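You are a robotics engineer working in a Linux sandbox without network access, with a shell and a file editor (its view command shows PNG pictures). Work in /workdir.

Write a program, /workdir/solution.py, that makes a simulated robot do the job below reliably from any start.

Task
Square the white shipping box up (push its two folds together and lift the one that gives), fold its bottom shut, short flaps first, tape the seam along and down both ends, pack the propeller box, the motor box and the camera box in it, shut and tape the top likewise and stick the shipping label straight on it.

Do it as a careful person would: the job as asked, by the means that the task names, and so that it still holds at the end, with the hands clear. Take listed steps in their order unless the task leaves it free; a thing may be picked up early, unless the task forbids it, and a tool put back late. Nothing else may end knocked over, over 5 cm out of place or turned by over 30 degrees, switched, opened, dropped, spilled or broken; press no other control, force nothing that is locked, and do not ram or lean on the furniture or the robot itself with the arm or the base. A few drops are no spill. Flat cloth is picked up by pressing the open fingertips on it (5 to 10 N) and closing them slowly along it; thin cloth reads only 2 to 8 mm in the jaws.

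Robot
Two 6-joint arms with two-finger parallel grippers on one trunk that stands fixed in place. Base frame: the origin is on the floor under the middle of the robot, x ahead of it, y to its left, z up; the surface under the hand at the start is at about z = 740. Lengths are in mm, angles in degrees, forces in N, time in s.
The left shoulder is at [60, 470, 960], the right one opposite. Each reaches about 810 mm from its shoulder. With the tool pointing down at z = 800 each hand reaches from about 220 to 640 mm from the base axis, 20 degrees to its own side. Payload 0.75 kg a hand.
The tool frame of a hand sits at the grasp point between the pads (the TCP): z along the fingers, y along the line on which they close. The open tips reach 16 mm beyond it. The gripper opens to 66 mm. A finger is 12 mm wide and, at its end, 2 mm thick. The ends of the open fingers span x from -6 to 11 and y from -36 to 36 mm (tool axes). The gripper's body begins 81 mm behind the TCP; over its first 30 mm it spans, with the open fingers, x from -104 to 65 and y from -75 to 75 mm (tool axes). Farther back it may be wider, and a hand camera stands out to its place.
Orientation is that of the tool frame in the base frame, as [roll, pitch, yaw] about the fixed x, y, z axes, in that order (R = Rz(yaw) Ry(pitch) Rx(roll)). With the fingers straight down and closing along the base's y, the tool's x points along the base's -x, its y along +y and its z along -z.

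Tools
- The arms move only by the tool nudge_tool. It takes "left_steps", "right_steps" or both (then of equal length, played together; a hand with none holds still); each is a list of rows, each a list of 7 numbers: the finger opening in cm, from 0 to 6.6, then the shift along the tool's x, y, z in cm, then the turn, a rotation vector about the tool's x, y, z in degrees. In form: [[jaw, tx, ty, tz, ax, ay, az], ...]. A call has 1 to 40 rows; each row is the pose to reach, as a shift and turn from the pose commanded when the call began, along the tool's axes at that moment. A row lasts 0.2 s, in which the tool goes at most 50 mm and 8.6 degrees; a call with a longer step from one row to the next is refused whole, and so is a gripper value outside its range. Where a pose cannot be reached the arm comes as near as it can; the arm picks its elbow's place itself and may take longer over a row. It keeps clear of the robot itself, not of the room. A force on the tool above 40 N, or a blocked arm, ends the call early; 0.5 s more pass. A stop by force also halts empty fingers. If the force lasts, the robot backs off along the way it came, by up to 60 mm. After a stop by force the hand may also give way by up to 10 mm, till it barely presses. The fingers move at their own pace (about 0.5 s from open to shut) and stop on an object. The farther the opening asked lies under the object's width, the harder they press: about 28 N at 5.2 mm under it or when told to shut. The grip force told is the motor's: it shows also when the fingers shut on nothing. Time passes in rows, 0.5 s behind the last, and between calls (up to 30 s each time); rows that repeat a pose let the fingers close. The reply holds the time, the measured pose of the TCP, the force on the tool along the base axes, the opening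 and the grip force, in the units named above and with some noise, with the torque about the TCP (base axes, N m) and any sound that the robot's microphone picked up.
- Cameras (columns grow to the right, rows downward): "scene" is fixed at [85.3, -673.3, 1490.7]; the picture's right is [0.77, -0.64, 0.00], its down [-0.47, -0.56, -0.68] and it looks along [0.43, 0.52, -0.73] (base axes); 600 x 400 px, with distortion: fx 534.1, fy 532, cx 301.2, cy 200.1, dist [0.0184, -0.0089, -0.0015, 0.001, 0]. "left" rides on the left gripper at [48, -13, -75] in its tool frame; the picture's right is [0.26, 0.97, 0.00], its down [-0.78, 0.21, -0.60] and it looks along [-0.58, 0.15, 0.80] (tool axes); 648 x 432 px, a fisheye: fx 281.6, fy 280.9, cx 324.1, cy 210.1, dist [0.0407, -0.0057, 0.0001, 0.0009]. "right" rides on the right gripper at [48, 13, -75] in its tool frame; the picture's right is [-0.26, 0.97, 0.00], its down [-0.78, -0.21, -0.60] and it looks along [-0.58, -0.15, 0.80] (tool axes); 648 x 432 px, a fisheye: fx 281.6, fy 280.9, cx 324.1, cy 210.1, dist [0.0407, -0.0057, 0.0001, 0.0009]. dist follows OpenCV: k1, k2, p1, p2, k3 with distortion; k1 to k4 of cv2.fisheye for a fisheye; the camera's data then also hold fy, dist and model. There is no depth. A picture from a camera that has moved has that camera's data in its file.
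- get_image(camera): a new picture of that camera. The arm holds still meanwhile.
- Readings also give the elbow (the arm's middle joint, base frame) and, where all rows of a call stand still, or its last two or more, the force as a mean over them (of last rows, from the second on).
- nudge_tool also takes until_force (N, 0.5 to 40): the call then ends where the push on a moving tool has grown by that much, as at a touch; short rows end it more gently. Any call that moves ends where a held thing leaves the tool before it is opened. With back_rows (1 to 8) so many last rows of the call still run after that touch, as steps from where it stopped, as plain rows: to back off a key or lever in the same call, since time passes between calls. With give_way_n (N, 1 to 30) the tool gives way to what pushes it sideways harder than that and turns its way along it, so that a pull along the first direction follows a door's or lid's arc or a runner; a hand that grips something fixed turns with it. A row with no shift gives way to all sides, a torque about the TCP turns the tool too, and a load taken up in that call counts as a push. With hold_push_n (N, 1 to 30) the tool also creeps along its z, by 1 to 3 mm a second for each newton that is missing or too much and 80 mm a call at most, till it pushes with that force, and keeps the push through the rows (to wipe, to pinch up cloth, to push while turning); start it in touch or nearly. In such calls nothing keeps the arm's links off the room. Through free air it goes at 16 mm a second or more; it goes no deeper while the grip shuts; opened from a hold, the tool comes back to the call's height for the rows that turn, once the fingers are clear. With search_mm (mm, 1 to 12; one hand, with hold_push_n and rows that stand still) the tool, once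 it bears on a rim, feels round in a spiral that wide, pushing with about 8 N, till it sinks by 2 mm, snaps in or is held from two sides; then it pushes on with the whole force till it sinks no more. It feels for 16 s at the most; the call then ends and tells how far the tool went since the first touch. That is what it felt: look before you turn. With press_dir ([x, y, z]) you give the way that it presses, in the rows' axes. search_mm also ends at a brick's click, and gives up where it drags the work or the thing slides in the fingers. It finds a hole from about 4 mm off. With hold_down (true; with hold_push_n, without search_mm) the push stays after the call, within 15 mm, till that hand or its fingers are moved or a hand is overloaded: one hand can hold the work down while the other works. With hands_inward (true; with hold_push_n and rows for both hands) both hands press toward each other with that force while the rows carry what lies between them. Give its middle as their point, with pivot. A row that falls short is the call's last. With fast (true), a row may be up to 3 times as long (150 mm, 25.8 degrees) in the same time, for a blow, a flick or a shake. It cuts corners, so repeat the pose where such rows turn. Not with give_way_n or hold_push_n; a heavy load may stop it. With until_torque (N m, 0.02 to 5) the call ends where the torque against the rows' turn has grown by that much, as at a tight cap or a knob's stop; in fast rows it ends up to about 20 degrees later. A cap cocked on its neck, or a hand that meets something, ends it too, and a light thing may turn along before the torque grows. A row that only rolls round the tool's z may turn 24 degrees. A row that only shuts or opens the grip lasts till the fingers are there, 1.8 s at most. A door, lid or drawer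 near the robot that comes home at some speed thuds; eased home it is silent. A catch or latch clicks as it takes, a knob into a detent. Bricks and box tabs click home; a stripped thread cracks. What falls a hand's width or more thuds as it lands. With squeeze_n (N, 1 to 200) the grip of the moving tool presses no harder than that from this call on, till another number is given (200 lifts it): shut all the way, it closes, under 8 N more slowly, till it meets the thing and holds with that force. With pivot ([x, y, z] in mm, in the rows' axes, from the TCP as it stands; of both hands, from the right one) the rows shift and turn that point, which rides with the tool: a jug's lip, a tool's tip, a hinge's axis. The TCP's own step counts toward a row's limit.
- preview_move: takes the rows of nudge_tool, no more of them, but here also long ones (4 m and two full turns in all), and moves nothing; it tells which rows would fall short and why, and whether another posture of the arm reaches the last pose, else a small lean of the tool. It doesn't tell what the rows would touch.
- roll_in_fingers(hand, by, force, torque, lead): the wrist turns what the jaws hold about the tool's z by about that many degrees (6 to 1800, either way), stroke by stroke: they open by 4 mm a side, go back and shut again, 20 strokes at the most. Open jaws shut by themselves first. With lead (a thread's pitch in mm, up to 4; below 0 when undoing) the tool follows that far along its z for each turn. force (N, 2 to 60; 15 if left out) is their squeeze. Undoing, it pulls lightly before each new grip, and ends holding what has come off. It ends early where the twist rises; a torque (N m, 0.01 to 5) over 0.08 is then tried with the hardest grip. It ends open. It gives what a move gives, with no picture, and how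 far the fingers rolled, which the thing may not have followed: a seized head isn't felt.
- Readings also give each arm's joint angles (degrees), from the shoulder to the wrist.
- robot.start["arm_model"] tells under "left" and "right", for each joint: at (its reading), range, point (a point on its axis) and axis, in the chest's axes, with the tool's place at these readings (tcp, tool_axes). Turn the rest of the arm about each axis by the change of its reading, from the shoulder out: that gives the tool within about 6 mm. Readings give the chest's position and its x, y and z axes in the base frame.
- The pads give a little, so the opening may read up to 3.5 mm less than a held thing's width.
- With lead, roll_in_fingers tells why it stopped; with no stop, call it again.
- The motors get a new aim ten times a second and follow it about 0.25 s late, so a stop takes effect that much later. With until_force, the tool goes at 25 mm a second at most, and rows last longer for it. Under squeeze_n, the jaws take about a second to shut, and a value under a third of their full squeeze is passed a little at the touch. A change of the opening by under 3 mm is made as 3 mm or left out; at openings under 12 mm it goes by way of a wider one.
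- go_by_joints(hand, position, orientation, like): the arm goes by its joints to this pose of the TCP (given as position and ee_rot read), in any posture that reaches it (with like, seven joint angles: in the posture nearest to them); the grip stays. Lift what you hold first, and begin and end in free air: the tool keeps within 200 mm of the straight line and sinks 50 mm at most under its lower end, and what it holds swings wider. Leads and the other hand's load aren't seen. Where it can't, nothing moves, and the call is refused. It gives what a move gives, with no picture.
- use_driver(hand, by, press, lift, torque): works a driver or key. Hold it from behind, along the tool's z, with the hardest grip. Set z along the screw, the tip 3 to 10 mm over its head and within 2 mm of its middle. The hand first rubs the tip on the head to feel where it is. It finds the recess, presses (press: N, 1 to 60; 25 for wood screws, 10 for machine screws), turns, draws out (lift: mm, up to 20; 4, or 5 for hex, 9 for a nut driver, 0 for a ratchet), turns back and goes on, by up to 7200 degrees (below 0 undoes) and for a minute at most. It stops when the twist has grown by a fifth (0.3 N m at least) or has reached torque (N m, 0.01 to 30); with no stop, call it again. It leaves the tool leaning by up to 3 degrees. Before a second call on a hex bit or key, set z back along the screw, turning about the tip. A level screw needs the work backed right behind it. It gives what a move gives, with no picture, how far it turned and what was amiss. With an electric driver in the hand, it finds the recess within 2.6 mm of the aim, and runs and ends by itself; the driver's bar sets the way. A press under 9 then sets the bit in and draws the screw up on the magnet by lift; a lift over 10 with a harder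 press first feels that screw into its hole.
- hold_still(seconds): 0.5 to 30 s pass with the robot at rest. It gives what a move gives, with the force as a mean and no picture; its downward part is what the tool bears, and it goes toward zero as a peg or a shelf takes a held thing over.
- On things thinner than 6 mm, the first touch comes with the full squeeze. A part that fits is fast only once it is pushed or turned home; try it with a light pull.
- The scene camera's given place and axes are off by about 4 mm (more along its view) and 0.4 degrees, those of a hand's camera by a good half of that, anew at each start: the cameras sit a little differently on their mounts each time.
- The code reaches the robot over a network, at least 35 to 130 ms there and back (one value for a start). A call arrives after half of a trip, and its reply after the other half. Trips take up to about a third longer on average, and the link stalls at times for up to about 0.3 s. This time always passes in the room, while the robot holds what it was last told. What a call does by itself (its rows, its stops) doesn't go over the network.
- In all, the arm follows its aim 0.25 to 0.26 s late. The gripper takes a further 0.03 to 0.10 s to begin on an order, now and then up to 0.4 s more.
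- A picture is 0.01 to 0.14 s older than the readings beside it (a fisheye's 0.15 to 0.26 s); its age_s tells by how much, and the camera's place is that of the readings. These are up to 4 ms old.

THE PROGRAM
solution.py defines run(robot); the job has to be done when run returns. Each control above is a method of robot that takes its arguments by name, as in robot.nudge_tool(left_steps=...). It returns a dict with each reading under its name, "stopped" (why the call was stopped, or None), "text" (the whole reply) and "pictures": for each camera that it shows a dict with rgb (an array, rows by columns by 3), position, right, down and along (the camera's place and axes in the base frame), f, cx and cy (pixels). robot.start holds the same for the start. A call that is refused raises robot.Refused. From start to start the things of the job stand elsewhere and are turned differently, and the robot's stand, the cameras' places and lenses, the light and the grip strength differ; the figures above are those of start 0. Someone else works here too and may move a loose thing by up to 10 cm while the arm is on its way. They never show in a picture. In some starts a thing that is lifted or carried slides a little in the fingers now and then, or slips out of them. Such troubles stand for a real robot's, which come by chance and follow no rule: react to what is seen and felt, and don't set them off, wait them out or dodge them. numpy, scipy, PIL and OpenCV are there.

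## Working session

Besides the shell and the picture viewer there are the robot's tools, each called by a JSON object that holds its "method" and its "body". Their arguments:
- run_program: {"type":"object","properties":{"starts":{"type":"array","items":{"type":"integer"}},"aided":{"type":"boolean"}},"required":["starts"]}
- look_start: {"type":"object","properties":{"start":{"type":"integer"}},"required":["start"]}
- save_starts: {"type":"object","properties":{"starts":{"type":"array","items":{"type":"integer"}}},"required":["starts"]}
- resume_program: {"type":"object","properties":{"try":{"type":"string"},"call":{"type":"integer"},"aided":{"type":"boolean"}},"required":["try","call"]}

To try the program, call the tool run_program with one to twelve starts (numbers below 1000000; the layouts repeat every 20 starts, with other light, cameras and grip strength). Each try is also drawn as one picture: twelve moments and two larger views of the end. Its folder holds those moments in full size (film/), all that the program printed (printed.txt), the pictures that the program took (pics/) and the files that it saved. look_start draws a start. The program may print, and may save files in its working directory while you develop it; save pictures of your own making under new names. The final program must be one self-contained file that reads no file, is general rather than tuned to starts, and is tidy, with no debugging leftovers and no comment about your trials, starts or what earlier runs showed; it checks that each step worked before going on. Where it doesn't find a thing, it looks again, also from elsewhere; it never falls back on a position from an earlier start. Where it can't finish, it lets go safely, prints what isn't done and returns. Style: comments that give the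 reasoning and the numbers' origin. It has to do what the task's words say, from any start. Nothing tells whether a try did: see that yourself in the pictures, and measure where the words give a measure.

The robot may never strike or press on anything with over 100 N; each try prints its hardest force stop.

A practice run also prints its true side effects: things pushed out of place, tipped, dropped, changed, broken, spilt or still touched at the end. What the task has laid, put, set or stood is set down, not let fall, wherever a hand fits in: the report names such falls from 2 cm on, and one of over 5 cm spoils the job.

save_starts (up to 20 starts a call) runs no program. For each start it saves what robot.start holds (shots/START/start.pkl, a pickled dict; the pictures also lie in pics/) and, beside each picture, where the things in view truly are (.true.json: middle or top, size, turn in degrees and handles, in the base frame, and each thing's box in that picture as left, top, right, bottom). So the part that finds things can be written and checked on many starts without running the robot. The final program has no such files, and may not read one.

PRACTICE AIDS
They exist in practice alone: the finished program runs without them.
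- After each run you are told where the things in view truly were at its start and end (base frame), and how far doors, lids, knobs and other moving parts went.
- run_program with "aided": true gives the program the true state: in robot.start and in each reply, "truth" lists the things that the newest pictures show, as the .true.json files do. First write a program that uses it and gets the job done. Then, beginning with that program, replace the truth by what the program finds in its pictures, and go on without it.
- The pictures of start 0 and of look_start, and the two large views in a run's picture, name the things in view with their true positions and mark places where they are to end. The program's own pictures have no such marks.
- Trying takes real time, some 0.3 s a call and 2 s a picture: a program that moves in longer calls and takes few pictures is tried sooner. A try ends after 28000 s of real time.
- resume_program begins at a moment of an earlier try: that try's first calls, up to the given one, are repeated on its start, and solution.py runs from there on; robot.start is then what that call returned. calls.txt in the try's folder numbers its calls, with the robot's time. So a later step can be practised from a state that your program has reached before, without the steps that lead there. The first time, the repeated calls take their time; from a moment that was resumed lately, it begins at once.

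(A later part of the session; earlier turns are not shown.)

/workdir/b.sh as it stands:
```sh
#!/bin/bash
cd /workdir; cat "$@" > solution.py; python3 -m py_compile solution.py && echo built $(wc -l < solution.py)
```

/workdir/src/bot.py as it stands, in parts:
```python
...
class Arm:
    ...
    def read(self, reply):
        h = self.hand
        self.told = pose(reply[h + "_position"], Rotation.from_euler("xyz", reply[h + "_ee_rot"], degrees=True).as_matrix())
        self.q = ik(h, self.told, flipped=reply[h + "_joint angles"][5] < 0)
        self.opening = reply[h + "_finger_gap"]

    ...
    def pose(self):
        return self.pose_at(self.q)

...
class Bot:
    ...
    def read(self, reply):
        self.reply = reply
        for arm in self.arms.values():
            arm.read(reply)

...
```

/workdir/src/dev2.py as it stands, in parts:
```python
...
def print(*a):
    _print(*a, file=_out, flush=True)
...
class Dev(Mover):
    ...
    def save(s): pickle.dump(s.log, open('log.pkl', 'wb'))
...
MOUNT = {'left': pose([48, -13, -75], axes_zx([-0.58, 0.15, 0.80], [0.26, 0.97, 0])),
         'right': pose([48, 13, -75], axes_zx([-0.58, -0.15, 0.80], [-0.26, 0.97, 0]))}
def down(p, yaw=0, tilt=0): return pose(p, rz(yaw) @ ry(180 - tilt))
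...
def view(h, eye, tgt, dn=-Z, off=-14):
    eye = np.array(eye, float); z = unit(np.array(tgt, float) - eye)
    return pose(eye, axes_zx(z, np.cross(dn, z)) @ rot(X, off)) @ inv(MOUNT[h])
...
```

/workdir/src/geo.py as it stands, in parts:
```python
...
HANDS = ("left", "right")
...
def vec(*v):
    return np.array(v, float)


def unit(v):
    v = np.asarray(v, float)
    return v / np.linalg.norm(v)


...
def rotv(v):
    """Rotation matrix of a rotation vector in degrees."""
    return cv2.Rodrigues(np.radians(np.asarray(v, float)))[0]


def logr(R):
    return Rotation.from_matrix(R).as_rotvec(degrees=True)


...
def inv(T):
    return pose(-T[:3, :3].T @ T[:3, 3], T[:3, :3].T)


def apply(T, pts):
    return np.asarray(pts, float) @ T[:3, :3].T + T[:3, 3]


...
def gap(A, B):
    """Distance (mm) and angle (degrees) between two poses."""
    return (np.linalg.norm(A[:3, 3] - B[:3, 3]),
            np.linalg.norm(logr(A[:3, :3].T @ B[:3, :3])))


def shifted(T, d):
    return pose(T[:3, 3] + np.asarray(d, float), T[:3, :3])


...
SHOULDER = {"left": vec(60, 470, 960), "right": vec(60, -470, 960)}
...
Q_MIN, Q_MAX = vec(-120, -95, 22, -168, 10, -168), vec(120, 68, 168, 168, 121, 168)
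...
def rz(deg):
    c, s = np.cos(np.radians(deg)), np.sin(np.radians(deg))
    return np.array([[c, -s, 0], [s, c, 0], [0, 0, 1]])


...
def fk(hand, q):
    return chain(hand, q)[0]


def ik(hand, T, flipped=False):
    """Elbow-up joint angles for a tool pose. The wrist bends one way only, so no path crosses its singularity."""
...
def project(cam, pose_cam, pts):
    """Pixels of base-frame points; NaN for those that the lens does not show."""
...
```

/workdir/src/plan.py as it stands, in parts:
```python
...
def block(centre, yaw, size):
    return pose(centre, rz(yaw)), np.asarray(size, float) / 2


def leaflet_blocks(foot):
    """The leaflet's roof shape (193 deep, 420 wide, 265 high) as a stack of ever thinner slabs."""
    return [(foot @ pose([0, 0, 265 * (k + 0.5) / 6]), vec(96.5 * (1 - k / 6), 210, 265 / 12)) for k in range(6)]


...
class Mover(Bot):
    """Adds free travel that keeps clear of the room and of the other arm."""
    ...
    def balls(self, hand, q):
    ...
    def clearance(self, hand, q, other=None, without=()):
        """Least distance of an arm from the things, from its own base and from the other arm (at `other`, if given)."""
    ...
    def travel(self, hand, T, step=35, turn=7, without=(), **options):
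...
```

View /workdir/v/a.png

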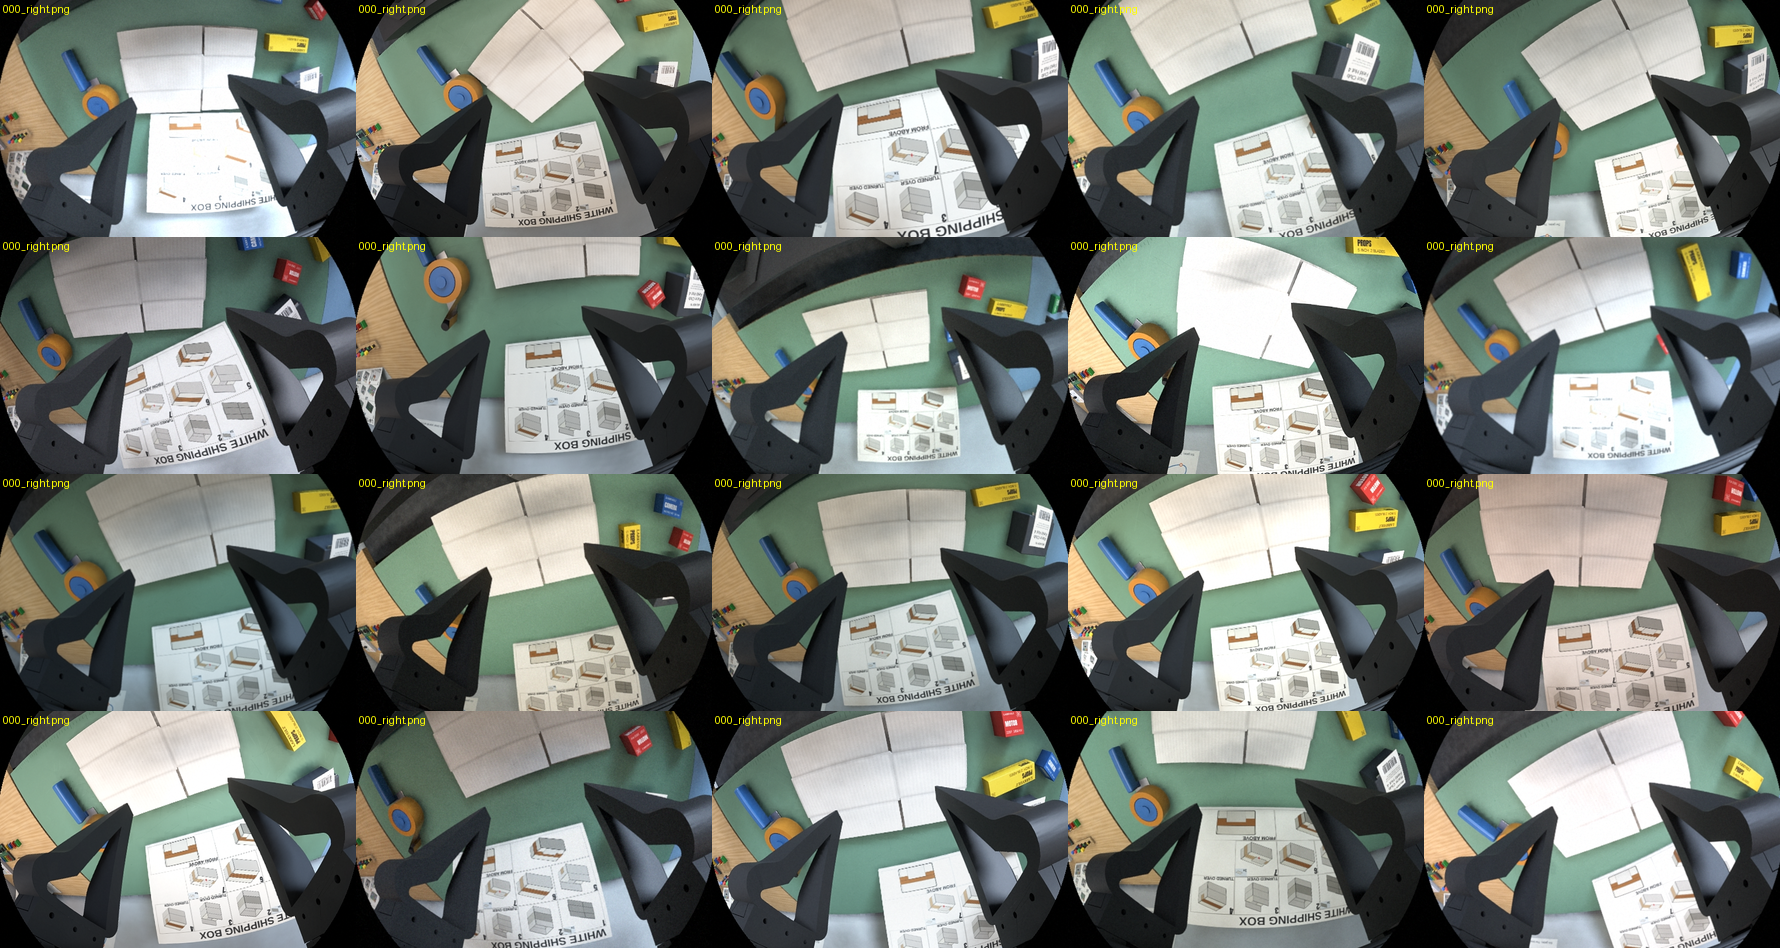

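```bash
cd /workdir && cat > tools/design.py <<'E'
import sys,glob,pickle,os
os.chdir('/tmp'); G={}; exec(open('/workdir/src/geo.py').read()+open('/workdir/src/bot.py').read()+open('/workdir/src/plan.py').read()+open('/workdir/src/dev2.py').read(),G); pr=print; globals().update(G); print=pr
start=pickle.load(open('/workdir/shots/10/start.pkl','rb'))
class R: pass
R.start=start; b=Mover(R); b.things['room'][2]=block([-260,0,1300],0,[150,200,1000])
b.things['x']=[block([500,0,780],0,[700,1600,100])]+[(f,h*[1,3,1]) for f,h in leaflet_blocks(pose([590,-150,740]))]
HOME={'left':down([300,340,1060]),'right':down([300,-420,1060])}
rng=np.random.default_rng(1)
def out(c,sx,sy,z,step):
    P=[];D=[]
    for a,e in (((-1,-1),(1,-1)),((1,-1),(1,1)),((1,1),(-1,1)),((-1,1),(-1,-1))):
        a=vec(a[0]*sx,a[1]*sy,0)/2;e=vec(e[0]*sx,e[1]*sy,0)/2;n=int(np.linalg.norm(e-a)/step)
        for t in (np.arange(n)+.5)/n: P.append(vec(*c,z)+a+t*(e-a));D.append(unit(e-a))
    return P,D
def scene(dx,dy):
    L=[out((380+dx,-225+dy),251,370,747,20),out((370+dx,70+dy),44,140,770,15),out((280+dx,40+dy),52,52,780,15),out((320+dx,190+dy),48,70,774,15)]
    return np.vstack([l[0] for l in L]),np.vstack([l[1] for l in L])
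SC=[scene(0,0),scene(-70,60),scene(80,-50)]
sig=np.r_[[1.5,1.5,1.5,4,4,4],[5]*3,[.5,.5],[2]*3,[.25]*3]
def tcp(h,q,p):
    T=fk(h,q+p[:6]); return pose(SHOULDER[h]+p[6:9],rotv([p[9],p[10],0]))@shifted(T,-SHOULDER[h])
def cam(h,q,p): return tcp(h,q,p)@MOUNT[h]@pose(p[11:14],rotv(p[14:17]))
def jac(f):
    T0=f(np.zeros(17));J=[]
    for k in range(17):
        D=inv(T0)@f(np.eye(17)[k]*1e-2);J.append(np.r_[D[:3,3],logr(D[:3,:3])]*100)
    return np.array(J).T
def info(h,q):
    T=cam(h,q,np.zeros(17));c=start['pictures'][h];res=[]
    B=b.balls(h,q);B=np.vstack([B[13:21]+[0,0,0,4],[[*apply(fk(h,q),[0,s*58,-58]),30] for s in (1,-1)]])
    J=jac(lambda p:cam(h,q,p))
    for P,D in SC:
        u=project(c,T,P);d=P-T[:3,3];d/=np.linalg.norm(d,axis=1,keepdims=True);v=B[:,:3]-T[:3,3]
        s=d@v.T;occ=(((v*v).sum(1)-s*s<B[:,3]**2)&(s>0)).any(1)
        ok=~occ&(u[:,1]>15)&(u[:,1]<417)&(np.hypot(u[:,0]-324,u[:,1]-210)<300)&(d@T[:3,2]>0)&(d[:,2]<-0.42)
        if ok.sum()<28: return None
        t=project(c,T,P+D)-u;n=np.column_stack([t[:,1],-t[:,0]]);n/=np.linalg.norm(n,axis=1,keepdims=True)
        A=np.array([((project(c,T@pose(e[:3],rotv(e[3:])),P)-u)*n).sum(1)[ok]*100 for e in np.eye(6)*1e-2]).T
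        C=np.linalg.inv(A.T@A/0.8**2+1e-6*np.eye(6))+np.diag([.6]*3+[.12]*3)**2
        res.append(J.T@np.linalg.inv(C)@J)
    return res
for h in HANDS:
    m=HANDS[h=='left'];other=ik(m,HOME[m]);W=[]
    for f in glob.glob('/workdir/runs/0[2-5]*_start10/log.pkl'):
        for e in pickle.load(open(f,'rb')):
            if 'true' in e and 'q' in e and isinstance(e['q'],dict) and e['q'][h][4]>0 and all(np.abs(e['q'][h]-w).max()>20 for w in W): W.append(e['q'][h])
    JW=[jac(lambda p:tcp(h,w,p))*vec(1,1,1,2,2,2)[:,None] for w in W];M=sum(j.T@j for j in JW)/len(W)
    C=[]
    while len(C)<700:
        eye=rng.uniform([120,-520,900],[470,330,1150]);tg=rng.uniform([280,-330,750],[460,100,750]);roll=rng.uniform(-180,180)
        T=view(h,eye,tg,rz(roll)@X,rng.uniform(-20,0));q=ik(h,T)
        if gap(fk(h,q),T)[0]>1 or (q<Q_MIN+[20,30,18,10,8,10]).any() or (q>Q_MAX-[20,8,15,10,8,10]).any() or b.clearance(h,q,other)<45: continue
        I=info(h,q)
        if I: C.append((q,I))
    cost=lambda S:np.mean([np.trace(M@np.linalg.inv(np.diag(1/sig**2)+sum(C[k][1][s] for k in S))) for s in range(3)])
    S=[]
    for n in range(9): S.append(min(range(len(C)),key=lambda k:cost(S+[k])))
    for _ in range(2):
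        for i in range(9): S[i]=min(range(len(C)),key=lambda k:cost(S[:i]+S[i+1:]+[k])+9*any(np.abs(C[k][0]-C[j][0]).max()<25 for j in S[:i]+S[i+1:]))
    print(h,len(W),np.sqrt(cost(S)))
    q=ik(h,HOME[h]);S=set(S)
    while S:
        k=min(S,key=lambda k:np.abs((C[k][0]-q)*[1,1,1,.6,.6,.5]).sum());S.remove(k);q=C[k][0];T=cam(h,q,np.zeros(17));print(q.round().astype(int).tolist(),T[:3,3].round(),(T[:3,2]).round(2),fk(h,q)[:3,3].round())
E
time python3 tools/design.py
```

```text
left 35 0.9910270354318382
[-16, 21, 112, -89, 81, -38] [ 407.  235. 1050.] [-0.2 -0.7 -0.7] [389. 169. 992.]
[-21, 12, 104, -67, 60, -105] [ 459.  206. 1078.] [-0.4 -0.5 -0.8] [ 425.  160. 1009.]
[-54, 38, 56, -2, 91, -95] [ 337.    7. 1009.] [ 0.3  0.6 -0.8] [357.  54. 935.]
[-67, 38, 65, 17, 87, 7] [265.  64. 982.] [ 0.5 -0.3 -0.8] [305.  41. 905.]
[-39, 43, 50, -41, 91, 40] [ 401.  105. 1023.] [-0.1 -0.9 -0.5] [392.  28. 978.]
[-84, 55, 46, 63, 96, 125] [ 254.  -88. 1011.] [ 0.4  0.5 -0.8] [293. -46. 942.]
[-90, 25, 86, 65, 40, 146] [ 125. -103. 1068.] [ 0.6 -0.1 -0.8] [ 174. -115.  994.]
[-91, 8, 116, 69, 64, 90] [ 184.   82. 1061.] [ 0.4  0.  -0.9] [225.  82. 981.]
[-54, -6, 131, -18, 19, 87] [277. 223. 974.] [-0.  -0.9 -0.4] [277. 142. 935.]
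right 54 1.1296925969919758
[-24, -22, 135, 34, 90, -54] [ 200. -485. 1045.] [ 0.5  0.6 -0.6] [ 244. -430.  988.]
[-23, -17, 144, 62, 49, 104] [ 362. -501. 1026.] [-0.1  0.5 -0.9] [ 362. -454.  949.]
[-5, 16, 114, 60, 84, 70] [ 434. -368. 1017.] [-0.5  0.4 -0.8] [ 395. -326.  948.]
[61, 10, 109, -10, 34, 12] [ 243. -126.  964.] [ 0.6  0.6 -0.4] [299. -71. 921.]
[68, -26, 152, -66, 36, -10] [ 225. -329.  996.] [ 0.3  0.8 -0.6] [ 257. -262.  945.]
[97, 22, 104, -67, 78, -118] [ 131.  -20. 1017.] [ 0.6 -0.4 -0.7] [186. -53. 954.]
[70, 50, 52, -45, 113, -135] [352. -18. 991.] [-0.2 -0.7 -0.7] [339. -84. 931.]
[45, 34, 74, -9, 111, -49] [ 368. -223. 1018.] [-0.2  0.1 -1. ] [ 346. -224.  931.]
[60, 48, 41, 5, 80, 136] [ 349.   89. 1006.] [ 0.  -0.4 -0.9] [349.  56. 923.]
real	0m10.093s
user	0m10.119s
sys	0m0.080s
```

```bash
cd /workdir && cat > src/e41.py <<'E'
SURVEY = {
    "left": [(-16, 21, 112, -89, 81, -38), (-21, 12, 104, -67, 60, -105), (-54, 38, 56, -2, 91, -95), (-67, 38, 65, 17, 87, 7),
             (-39, 43, 50, -41, 91, 40), (-84, 55, 46, 63, 96, 125), (-90, 25, 86, 65, 40, 146), (-91, 8, 116, 69, 64, 90),
             (-54, -6, 131, -18, 19, 87)],
    "right": [(-24, -22, 135, 34, 90, -54), (-23, -17, 144, 62, 49, 104), (-5, 16, 114, 60, 84, 70), (60, 48, 41, 5, 80, 136),
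              (61, 10, 109, -10, 34, 12), (68, -26, 152, -66, 36, -10), (45, 34, 74, -9, 111, -49), (70, 50, 52, -45, 113, -135), (97, 22, 104, -67, 78, -118)]}
HOME = {'left': down([300, 300, 1040], 0, -20), 'right': down([360, -500, 1040], 0, -15)}
def run(robot):
    b = Dev(robot, cal={h: [0]*9 for h in HANDS}); b.things = {'room': b.things['room']}; b.things['room'][2] = block([-260, 0, 1300], 0, [150, 200, 1000])
    b.things['x'] = [block([500, 0, 780], 0, [700, 1600, 100])]+[(f, h*[1, 3, 1]) for f, h in leaflet_blocks(pose([590, -150, 740]))]
    def look(c):
        b.look(c); b.log[-1]['opening'] = {h: a.opening for h, a in b.arms.items()}; b.log[-1]['told'] = {h: a.told for h, a in b.arms.items()}
    st = {k: v for k, v in robot.start.items() if k != 'pictures'}; st['pictures'] = {c: {k: v for k, v in p.items() if k != 'rgb'} for c, p in robot.start['pictures'].items()}
    pickle.dump(st, open('start.pkl', 'wb'))
    for h in HANDS: b.travel(h, HOME[h], step=45, turn=8); look(h)
    look('scene')
    for h, extra in (('left', down([370, 130, 1050])), ('right', down([370, -200, 1060]))):
        b.travel(h, extra, step=45, turn=8); look(h)
        for q in SURVEY[h]: b.travel(h, fk(h, q), step=45, turn=8); look(h)
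        b.travel(h, HOME[h], step=45, turn=8)
    b.save()
E
./b.sh src/geo.py src/bot.py src/plan.py src/dev2.py src/e41.py && python3 tools/dry.py | cut -c1-130
```

```text
built 596

left [ -91.   -6.   46.  -89.   19. -105.] [-16.  55. 131.  69. 101. 146.]
right [ -24.  -26.   41.  -67.   34. -135.] [ 97.  50. 152.  62. 113. 136.]
```

{"method": "run_program", "body": {"starts": [20,21,22,23,24,25,26,27,28,29,30,31], "aided": true}}

```text
start 20: the program ran to its end; ended at 87 s after 49 calls; force stops 0; side effects: none; picture: runs/057_start20/film.png
truly, at the start (base frame, mm): white shipping box middle [444.0, -165.0, 742.0], turned -98.0 degrees; propeller box middle [374.0, 52.0, 755.0], turned -94.0 degrees; white shipping box inside top [400.0, -158.0, 818.0], turned -98.0 degrees; motor box middle [264.0, 161.0, 760.0], turned 46.0 degrees; camera box middle [236.0, -8.0, 757.0], turned -100.0 degrees; shipping label middle [492.0, 113.0, 815.0], turned -78.0 degrees; white shipping box back bottom flap middle [335.0, -300.0, 751.0], turned to 0.0 degrees (shut 90.0, open 0.0); white shipping box back wall middle [422.0, -313.0, 751.0], turned to 178.0 degrees (shut 90.0, open 0.0); white shipping box front bottom flap middle [357.0, -152.0, 742.0], turned to 0.0 degrees (shut 90.0, open 0.0); white shipping box left bottom flap middle [366.0, -117.0, 748.0], turned to 0.0 degrees (shut 90.0, open 0.0); white shipping box left wall middle [450.0, -130.0, 748.0], turned to 2.0 degrees (shut 90.0, open 0.0); white shipping box back top flap middle [510.0, -326.0, 751.0], turned to 0.0 degrees (shut 90.0, open 0.0); white shipping box front top flap middle [532.0, -178.0, 742.0], turned to 0.0 degrees (shut 90.0, open 0.0); white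 shipping box left top flap middle [534.0, -142.0, 748.0], turned to 0.0 degrees (shut 90.0, open 0.0); label feeder middle [518.0, 119.0, 777.0], turned -78.0 degrees; leaflet middle [680.0, -192.0, 873.0], turned -100.0 degrees
truly, at the end (base frame, mm): white shipping box middle [444.0, -165.0, 742.0], turned -98.0 degrees; propeller box middle [374.0, 52.0, 755.0], turned -94.0 degrees; white shipping box inside top [400.0, -158.0, 818.0], turned -98.0 degrees; motor box middle [264.0, 161.0, 760.0], turned 46.0 degrees; camera box middle [236.0, -8.0, 757.0], turned -100.0 degrees; shipping label middle [492.0, 113.0, 815.0], turned -78.0 degrees; blue tape gun middle [428.0, -532.0, 769.0], turned 5.0 degrees; white shipping box right bottom flap middle [333.0, -335.0, 744.0], turned to -0.0 degrees (shut 90.0, open 0.0); white shipping box back wall middle [422.0, -313.0, 751.0], turned to 178.0 degrees (shut 90.0, open 0.0); white shipping box back bottom flap middle [335.0, -300.0, 751.0], turned to 0.0 degrees (shut 90.0, open 0.0); white shipping box back top flap middle [510.0, -326.0, 751.0], turned to 0.0 degrees (shut 90.0, open 0.0); label feeder middle [518.0, 119.0, 777.0], turned -78.0 degrees
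truly, parts that move: white shipping box back bottom flap turns from 90 (shut) to 0 (open) degrees: 0 at the start, 0 to 0 on the way, 0 at the end; white shipping box back wall turns from 90 (shut) to 0 (open) degrees: 178 at the start, 178 to 178 on the way, 178 at the end; white shipping box front bottom flap turns from 90 (shut) to 0 (open) degrees: 0 at the start, 0 to 0 on the way, 0 at the end; white shipping box left bottom flap turns from 90 (shut) to 0 (open) degrees: 0 at the start, 0 to 0 on the way, 0 at the end; white shipping box left wall turns from 90 (shut) to 0 (open) degrees: 2 at the start, 2 to 2 on the way, 2 at the end; white shipping box back top flap turns from 90 (shut) to 0 (open) degrees: 0 at the start, 0 to 0 on the way, 0 at the end; white shipping box front top flap turns from 90 (shut) to 0 (open) degrees: 0 at the start, 0 to 0 on the way, 0 at the end; white shipping box left top flap turns from 90 (shut) to 0 (open) degrees: 0 at the start, 0 to 0 on the way, 0 at the end

start 21: the program ran to its end; ended at 86 s after 49 calls; force stops 0; side effects: none; picture: runs/057_start21/film.png
truly, at the start (base frame, mm): white shipping box middle [346.0, -149.0, 742.0], turned -60.0 degrees; propeller box middle [339.0, 127.0, 755.0], turned -83.0 degrees; white shipping box inside top [307.0, -171.0, 818.0], turned -60.0 degrees; motor box middle [257.0, 23.0, 760.0], turned 11.0 degrees; camera box middle [233.0, 169.0, 757.0], turned -111.0 degrees; shipping label middle [504.0, 105.0, 815.0], turned -96.0 degrees; label feeder middle [530.0, 102.0, 777.0], turned -96.0 degrees; white shipping box back wall middle [420.0, -280.0, 751.0], turned to 178.0 degrees (shut 90.0, open 0.0); white shipping box back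 bottom flap middle [343.0, -324.0, 751.0], turned to 0.0 degrees (shut 90.0, open 0.0); white shipping box left top flap middle [403.0, -77.0, 748.0], turned to 0.0 degrees (shut 90.0, open 0.0); white shipping box front bottom flap middle [269.0, -193.0, 742.0], turned to 0.0 degrees (shut 90.0, open 0.0); white shipping box left wall middle [329.0, -119.0, 748.0], turned to 2.0 degrees (shut 90.0, open 0.0); white shipping box left bottom flap middle [255.0, -161.0, 748.0], turned to 0.0 degrees (shut 90.0, open 0.0); white shipping box right wall middle [438.0, -311.0, 744.0], turned to 2.0 degrees (shut 90.0, open 0.0); white shipping box right bottom flap middle [364.0, -352.0, 744.0], turned to -0.0 degrees (shut 90.0, open 0.0); white shipping box back top flap middle [497.0, -236.0, 751.0], turned to 0.0 degrees (shut 90.0, open 0.0)
truly, at the end (base frame, mm): white shipping box middle [346.0, -149.0, 742.0], turned -60.0 degrees; propeller box middle [339.0, 127.0, 755.0], turned -83.0 degrees; white shipping box inside top [307.0, -171.0, 818.0], turned -60.0 degrees; motor box middle [257.0, 23.0, 760.0], turned 11.0 degrees; camera box middle [233.0, 169.0, 757.0], turned -111.0 degrees; shipping label middle [504.0, 105.0, 815.0], turned -96.0 degrees; blue tape gun middle [388.0, -489.0, 769.0], turned 13.0 degrees; green clip-in battery middle [330.0, 447.0, 754.0], turned -90.0 degrees; white shipping box right bottom flap middle [364.0, -352.0, 744.0], turned to -0.0 degrees (shut 90.0, open 0.0); white shipping box back bottom flap middle [343.0, -324.0, 751.0], turned to 0.0 degrees (shut 90.0, open 0.0); nose camera middle [232.0, 480.0, 750.0], turned -90.0 degrees; white shipping box right wall middle [438.0, -311.0, 744.0], turned to 2.0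 degrees (shut 90.0, open 0.0); white shipping box back wall middle [420.0, -280.0, 751.0], turned to 178.0 degrees (shut 90.0, open 0.0); top plate middle [333.0, 540.0, 747.0], turned -90.0 degrees; red trainer propeller middle [481.0, 500.0, 750.0], turned 0.0 degrees; label feeder middle [530.0, 102.0, 777.0], turned -96.0 degrees
truly, parts that move: white shipping box back wall turns from 90 (shut) to 0 (open) degrees: 178 at the start, 178 to 178 on the way, 178 at the end; white shipping box back bottom flap turns from 90 (shut) to 0 (open) degrees: 0 at the start, 0 to 0 on the way, 0 at the end; white shipping box left top flap turns from 90 (shut) to 0 (open) degrees: 0 at the start, 0 to 0 on the way, 0 at the end; white shipping box front bottom flap turns from 90 (shut) to 0 (open) degrees: 0 at the start, 0 to 0 on the way, 0 at the end; white shipping box left wall turns from 90 (shut) to 0 (open) degrees: 2 at the start, 2 to 2 on the way, 2 at the end; white shipping box left bottom flap turns from 90 (shut) to 0 (open) degrees: 0 at the start, 0 to 0 on the way, 0 at the end; white shipping box right wall turns from 90 (shut) to 0 (open) degrees: 2 at the start, 2 to 2 on the way, 2 at the end; white shipping box right bottom flap turns from 90 (shut) to 0 (open) degrees: -0 at the start, -0 to -0 on the way, -0 at the end

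start 22: the program ran to its end; ended at 87 s after 49 calls; force stops 0; side effects: none; picture: runs/057_start22/film.png
truly, at the start (base frame, mm): white shipping box middle [327.0, -126.0, 742.0], turned -94.0 degrees; propeller box middle [381.0, 82.0, 755.0], turned -83.0 degrees; white shipping box inside top [283.0, -123.0, 818.0], turned -94.0 degrees; motor box middle [258.0, 96.0, 760.0], turned -87.0 degrees; camera box middle [317.0, 213.0, 757.0], turned -154.0 degrees; shipping label middle [489.0, 138.0, 815.0], turned -85.0 degrees; label feeder middle [515.0, 140.0, 777.0], turned -85.0 degrees; white shipping box left bottom flap middle [245.0, -85.0, 748.0], turned to 0.0 degrees (shut 90.0, open 0.0); white shipping box left wall middle [330.0, -91.0, 748.0], turned to 2.0 degrees (shut 90.0, open 0.0); white shipping box front bottom flap middle [239.0, -120.0, 742.0], turned to 0.0 degrees (shut 90.0, open 0.0); white shipping box left top flap middle [415.0, -97.0, 748.0], turned to 0.0 degrees (shut 90.0, open 0.0); white shipping box back bottom flap middle [228.0, -270.0, 751.0], turned to 0.0 degrees (shut 90.0, open 0.0); white shipping box front top flap middle [416.0, -132.0, 742.0], turned to 0.0 degrees (shut 90.0, open 0.0); white shipping box back wall middle [317.0, -276.0, 751.0], turned to 178.0 degrees (shut 90.0, open 0.0); white shipping box back top flap middle [406.0, -282.0, 751.0], turned to 0.0 degrees (shut 90.0, open 0.0); leaflet middle [611.0, -175.0, 873.0], turned -95.0 degrees
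truly, at the end (base frame, mm): white shipping box middle [327.0, -126.0, 742.0], turned -94.0 degrees; propeller box middle [381.0, 82.0, 755.0], turned -83.0 degrees; white shipping box inside top [283.0, -123.0, 818.0], turned -94.0 degrees; motor box middle [258.0, 96.0, 760.0], turned -87.0 degrees; camera box middle [317.0, 213.0, 757.0], turned -154.0 degrees; shipping label middle [489.0, 138.0, 815.0], turned -85.0 degrees; blue tape gun middle [354.0, -558.0, 769.0], turned 16.0 degrees; green clip-in battery middle [330.0, 497.0, 754.0], turned -90.0 degrees; white shipping box right wall middle [315.0, -311.0, 744.0], turned to 2.0 degrees (shut 90.0, open 0.0); white shipping box back top flap middle [406.0, -282.0, 751.0], turned to 0.0 degrees (shut 90.0, open 0.0); white shipping box back wall middle [317.0, -276.0, 751.0], turned to 178.0 degrees (shut 90.0, open 0.0); nose camera middle [231.0, 530.0, 750.0], turned -90.0 degrees; white shipping box right bottom flap middle [230.0, -305.0, 744.0], turned to -0.0 degrees (shut 90.0, open 0.0); label feeder middle [515.0, 140.0, 777.0], turned -85.0 degrees; white shipping box back bottom flap middle [228.0, -270.0, 751.0], turned to 0.0 degrees (shut 90.0, open 0.0); top plate middle [333.0, 590.0, 747.0], turned -90.0 degrees
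truly, parts that move: white shipping box left bottom flap turns from 90 (shut) to 0 (open) degrees: 0 at the start, 0 to 0 on the way, 0 at the end; white shipping box left wall turns from 90 (shut) to 0 (open) degrees: 2 at the start, 2 to 2 on the way, 2 at the end; white shipping box front bottom flap turns from 90 (shut) to 0 (open) degrees: 0 at the start, 0 to 0 on the way, 0 at the end; white shipping box left top flap turns from 90 (shut) to 0 (open) degrees: 0 at the start, 0 to 0 on the way, 0 at the end; white shipping box back bottom flap turns from 90 (shut) to 0 (open) degrees: 0 at the start, 0 to 0 on the way, 0 at the end; white shipping box front top flap turns from 90 (shut) to 0 (open) degrees: 0 at the start, 0 to 0 on the way, 0 at the end; white shipping box back wall turns from 90 (shut) to 0 (open) degrees: 178 at the start, 178 to 178 on the way, 178 at the end; white shipping box back top flap turns from 90 (shut) to 0 (open) degrees: 0 at the start, 0 to 0 on the way, 0 at the end

start 23: the program ran to its end; ended at 90 s after 49 calls; force stops 0; side effects: none; picture: runs/057_start23/film.png
truly, at the start (base frame, mm): white shipping box middle [305.0, -140.0, 742.0], turned -87.0 degrees; propeller box middle [365.0, 80.0, 755.0], turned -74.0 degrees; white shipping box inside top [261.0, -143.0, 818.0], turned -87.0 degrees; motor box middle [236.0, 113.0, 760.0], turned 98.0 degrees; camera box middle [264.0, 274.0, 757.0], turned 118.0 degrees; shipping label middle [487.0, 36.0, 815.0], turned -115.0 degrees; white shipping box front top flap middle [394.0, -135.0, 742.0], turned to 0.0 degrees (shut 90.0, open 0.0); white shipping box left top flap middle [388.0, -100.0, 748.0], turned to 0.0 degrees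 (shut 90.0, open 0.0); white shipping box back top flap middle [403.0, -285.0, 751.0], turned to 0.0 degrees (shut 90.0, open 0.0); white shipping box left wall middle [303.0, -105.0, 748.0], turned to 2.0 degrees (shut 90.0, open 0.0); white shipping box back wall middle [314.0, -290.0, 751.0], turned to 178.0 degrees (shut 90.0, open 0.0); white shipping box right top flap middle [401.0, -320.0, 744.0], turned to -0.0 degrees (shut 90.0, open 0.0); white shipping box right wall middle [316.0, -325.0, 744.0], turned to 2.0 degrees (shut 90.0, open 0.0); white shipping box front bottom flap middle [216.0, -146.0, 742.0], turned to 0.0 degrees (shut 90.0, open 0.0); white shipping box left bottom flap middle [218.0, -111.0, 748.0], turned to 0.0 degrees (shut 90.0, open 0.0); white shipping box back bottom flap middle [225.0, -295.0, 751.0], turned to 0.0 degrees (shut 90.0, open 0.0)
truly, at the end (base frame, mm): white shipping box middle [305.0, -140.0, 742.0], turned -87.0 degrees; propeller box middle [365.0, 80.0, 755.0], turned -74.0 degrees; white shipping box inside top [261.0, -143.0, 818.0], turned -87.0 degrees; motor box middle [236.0, 113.0, 760.0], turned 98.0 degrees; camera box middle [264.0, 274.0, 757.0], turned 118.0 degrees; shipping label middle [487.0, 36.0, 815.0], turned -115.0 degrees; blue tape gun middle [435.0, -500.0, 769.0], turned 2.0 degrees; white shipping box right wall middle [316.0, -325.0, 744.0], turned to 2.0 degrees (shut 90.0, open 0.0); white shipping box right top flap middle [401.0, -320.0, 744.0], turned to -0.0 degrees (shut 90.0, open 0.0); white shipping box back wall middle [314.0, -290.0, 751.0], turned to 178.0 degrees (shut 90.0, open 0.0); white shipping box back top flap middle [403.0, -285.0, 751.0], turned to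 0.0 degrees (shut 90.0, open 0.0); white shipping box right bottom flap middle [231.0, -330.0, 744.0], turned to -0.0 degrees (shut 90.0, open 0.0); white shipping box back bottom flap middle [225.0, -295.0, 751.0], turned to 0.0 degrees (shut 90.0, open 0.0); red trainer propeller middle [481.0, 550.0, 750.0], turned 0.0 degrees; label feeder middle [511.0, 25.0, 777.0], turned -115.0 degrees
truly, parts that move: white shipping box front top flap turns from 90 (shut) to 0 (open) degrees: 0 at the start, 0 to 0 on the way, 0 at the end; white shipping box left top flap turns from 90 (shut) to 0 (open) degrees: 0 at the start, 0 to 0 on the way, 0 at the end; white shipping box back top flap turns from 90 (shut) to 0 (open) degrees: 0 at the start, 0 to 0 on the way, 0 at the end; white shipping box left wall turns from 90 (shut) to 0 (open) degrees: 2 at the start, 2 to 2 on the way, 2 at the end; white shipping box back wall turns from 90 (shut) to 0 (open) degrees: 178 at the start, 178 to 178 on the way, 178 at the end; white shipping box right top flap turns from 90 (shut) to 0 (open) degrees: -0 at the start, -0 to -0 on the way, -0 at the end; white shipping box right wall turns from 90 (shut) to 0 (open) degrees: 2 at the start, 2 to 2 on the way, 2 at the end; white shipping box front bottom flap turns from 90 (shut) to 0 (open) degrees: 0 at the start, 0 to 0 on the way, 0 at the end

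start 24: the program ran to its end; ended at 88 s after 49 calls; force stops 0; side effects: none; picture: runs/057_start24/film.png
truly, at the start (base frame, mm): white shipping box middle [436.0, -221.0, 742.0], turned -79.0 degrees; propeller box middle [444.0, -9.0, 755.0], turned -91.0 degrees; white shipping box inside top [392.0, -229.0, 818.0], turned -79.0 degrees; motor box middle [323.0, -36.0, 760.0], turned -28.0 degrees; camera box middle [382.0, 144.0, 757.0], turned -2.0 degrees; shipping label middle [527.0, 33.0, 815.0], turned -80.0 degrees; white shipping box left bottom flap middle [346.0, -202.0, 748.0], turned to 0.0 degrees (shut 90.0, open 0.0); white shipping box front bottom flap middle [349.0, -237.0, 742.0], turned to 0.0 degrees (shut 90.0, open 0.0); white shipping box left wall middle [429.0, -186.0, 748.0], turned to 2.0 degrees (shut 90.0, open 0.0); white shipping box back bottom flap middle [376.0, -385.0, 751.0], turned to 0.0 degrees (shut 90.0, open 0.0); white shipping box left top flap middle [513.0, -171.0, 748.0], turned to 0.0 degrees (shut 90.0, open 0.0); white shipping box back wall middle [464.0, -368.0, 751.0], turned to 178.0 degrees (shut 90.0, open 0.0); white shipping box front top flap middle [523.0, -204.0, 742.0], turned to 0.0 degrees (shut 90.0, open 0.0); white shipping box right bottom flap middle [387.0, -418.0, 744.0], turned to -0.0 degrees (shut 90.0, open 0.0); white shipping box right wall middle [470.0, -403.0, 744.0], turned to 2.0 degrees (shut 90.0, open 0.0); white shipping box back top flap middle [551.0, -352.0, 751.0], turned to 0.0 degrees (shut 90.0, open 0.0)
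truly, at the end (base frame, mm): white shipping box middle [436.0, -221.0, 742.0], turned -79.0 degrees; propeller box middle [444.0, -9.0, 755.0], turned -91.0 degrees; white shipping box inside top [392.0, -229.0, 818.0], turned -79.0 degrees; motor box middle [323.0, -36.0, 760.0], turned -28.0 degrees; camera box middle [382.0, 144.0, 757.0], turned -2.0 degrees; shipping label middle [527.0, 33.0, 815.0], turned -80.0 degrees; white shipping box right bottom flap middle [387.0, -418.0, 744.0], turned to -0.0 degrees (shut 90.0, open 0.0); white shipping box back bottom flap middle [376.0, -385.0, 751.0], turned to 0.0 degrees (shut 90.0, open 0.0); white shipping box right wall middle [470.0, -403.0, 744.0], turned to 2.0 degrees (shut 90.0, open 0.0); white shipping box back wall middle [464.0, -368.0, 751.0], turned to 178.0 degrees (shut 90.0, open 0.0); blue tape gun middle [561.0, -550.0, 769.0], turned -4.0 degrees; white shipping box right top flap middle [554.0, -387.0, 744.0], turned to -0.0 degrees (shut 90.0, open 0.0); white shipping box back top flap middle [551.0, -352.0, 751.0], turned to 0.0 degrees (shut 90.0, open 0.0); white shipping box front bottom flap middle [349.0, -237.0, 742.0], turned to 0.0 degrees (shut 90.0, open 0.0); white shipping box left bottom flap middle [346.0, -202.0, 748.0], turned to 0.0 degrees (shut 90.0, open 0.0); white shipping box left wall middle [429.0, -186.0, 748.0], turned to 2.0 degrees (shut 90.0, open 0.0)
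truly, parts that move: white shipping box left bottom flap turns from 90 (shut) to 0 (open) degrees: 0 at the start, 0 to 0 on the way, 0 at the end; white shipping box front bottom flap turns from 90 (shut) to 0 (open) degrees: 0 at the start, 0 to 0 on the way, 0 at the end; white shipping box left wall turns from 90 (shut) to 0 (open) degrees: 2 at the start, 2 to 2 on the way, 2 at the end; white shipping box back bottom flap turns from 90 (shut) to 0 (open) degrees: 0 at the start, 0 to 0 on the way, 0 at the end; white shipping box left top flap turns from 90 (shut) to 0 (open) degrees: 0 at the start, 0 to 0 on the way, 0 at the end; white shipping box back wall turns from 90 (shut) to 0 (open) degrees: 178 at the start, 178 to 178 on the way, 178 at the end; white shipping box front top flap turns from 90 (shut) to 0 (open) degrees: 0 at the start, 0 to 0 on the way, 0 at the end; white shipping box right bottom flap turns from 90 (shut) to 0 (open) degrees: -0 at the start, -0 to -0 on the way, -0 at the end

start 25: the program ran to its end; ended at 89 s after 49 calls; force stops 0; side effects: none; picture: runs/057_start25/film.png
truly, at the start (base frame, mm): white shipping box middle [354.0, -49.0, 742.0], turned -104.0 degrees; propeller box middle [299.0, 381.0, 755.0], turned 26.0 degrees; white shipping box inside top [311.0, -38.0, 818.0], turned -104.0 degrees; motor box middle [392.0, 268.0, 760.0], turned -111.0 degrees; camera box middle [293.0, 171.0, 757.0], turned -177.0 degrees; shipping label middle [509.0, 235.0, 815.0], turned -55.0 degrees; white shipping box left wall middle [363.0, -15.0, 748.0], turned to 2.0 degrees (shut 90.0, open 0.0); label feeder middle [530.0, 250.0, 777.0], turned -55.0 degrees; white shipping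 box left bottom flap middle [280.0, 6.0, 748.0], turned to 0.0 degrees (shut 90.0, open 0.0); white shipping box left top flap middle [445.0, -36.0, 748.0], turned to 0.0 degrees (shut 90.0, open 0.0); white shipping box front bottom flap middle [268.0, -27.0, 742.0], turned to 0.0 degrees (shut 90.0, open 0.0); white shipping box front top flap middle [440.0, -71.0, 742.0], turned to 0.0 degrees (shut 90.0, open 0.0); white shipping box back wall middle [317.0, -194.0, 751.0], turned to 178.0 degrees (shut 90.0, open 0.0); white shipping box back bottom flap middle [231.0, -172.0, 751.0], turned to 0.0 degrees (shut 90.0, open 0.0); white shipping box back top flap middle [403.0, -216.0, 751.0], turned to 0.0 degrees (shut 90.0, open 0.0); green clip-in battery middle [330.0, 597.0, 754.0], turned -90.0 degrees
truly, at the end (base frame, mm): white shipping box middle [354.0, -49.0, 742.0], turned -104.0 degrees; propeller box middle [299.0, 381.0, 755.0], turned 26.0 degrees; white shipping box inside top [311.0, -38.0, 818.0], turned -104.0 degrees; motor box middle [392.0, 268.0, 760.0], turned -111.0 degrees; camera box middle [293.0, 171.0, 757.0], turned -177.0 degrees; shipping label middle [509.0, 235.0, 815.0], turned -55.0 degrees; blue tape gun middle [388.0, -425.0, 769.0], turned -9.0 degrees; label feeder middle [530.0, 250.0, 777.0], turned -55.0 degrees; white shipping box right top flap middle [390.0, -249.0, 744.0], turned to -0.0 degrees (shut 90.0, open 0.0); white shipping box right wall middle [308.0, -229.0, 744.0], turned to 2.0 degrees (shut 90.0, open 0.0); white shipping box back top flap middle [403.0, -216.0, 751.0], turned to 0.0 degrees (shut 90.0, open 0.0); white shipping box left bottom flap middle [280.0, 6.0, 748.0], turned to 0.0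 degrees (shut 90.0, open 0.0); white shipping box back wall middle [317.0, -194.0, 751.0], turned to 178.0 degrees (shut 90.0, open 0.0); white shipping box right bottom flap middle [226.0, -207.0, 744.0], turned to -0.0 degrees (shut 90.0, open 0.0); white shipping box left wall middle [363.0, -15.0, 748.0], turned to 2.0 degrees (shut 90.0, open 0.0); white shipping box front bottom flap middle [268.0, -27.0, 742.0], turned to 0.0 degrees (shut 90.0, open 0.0)
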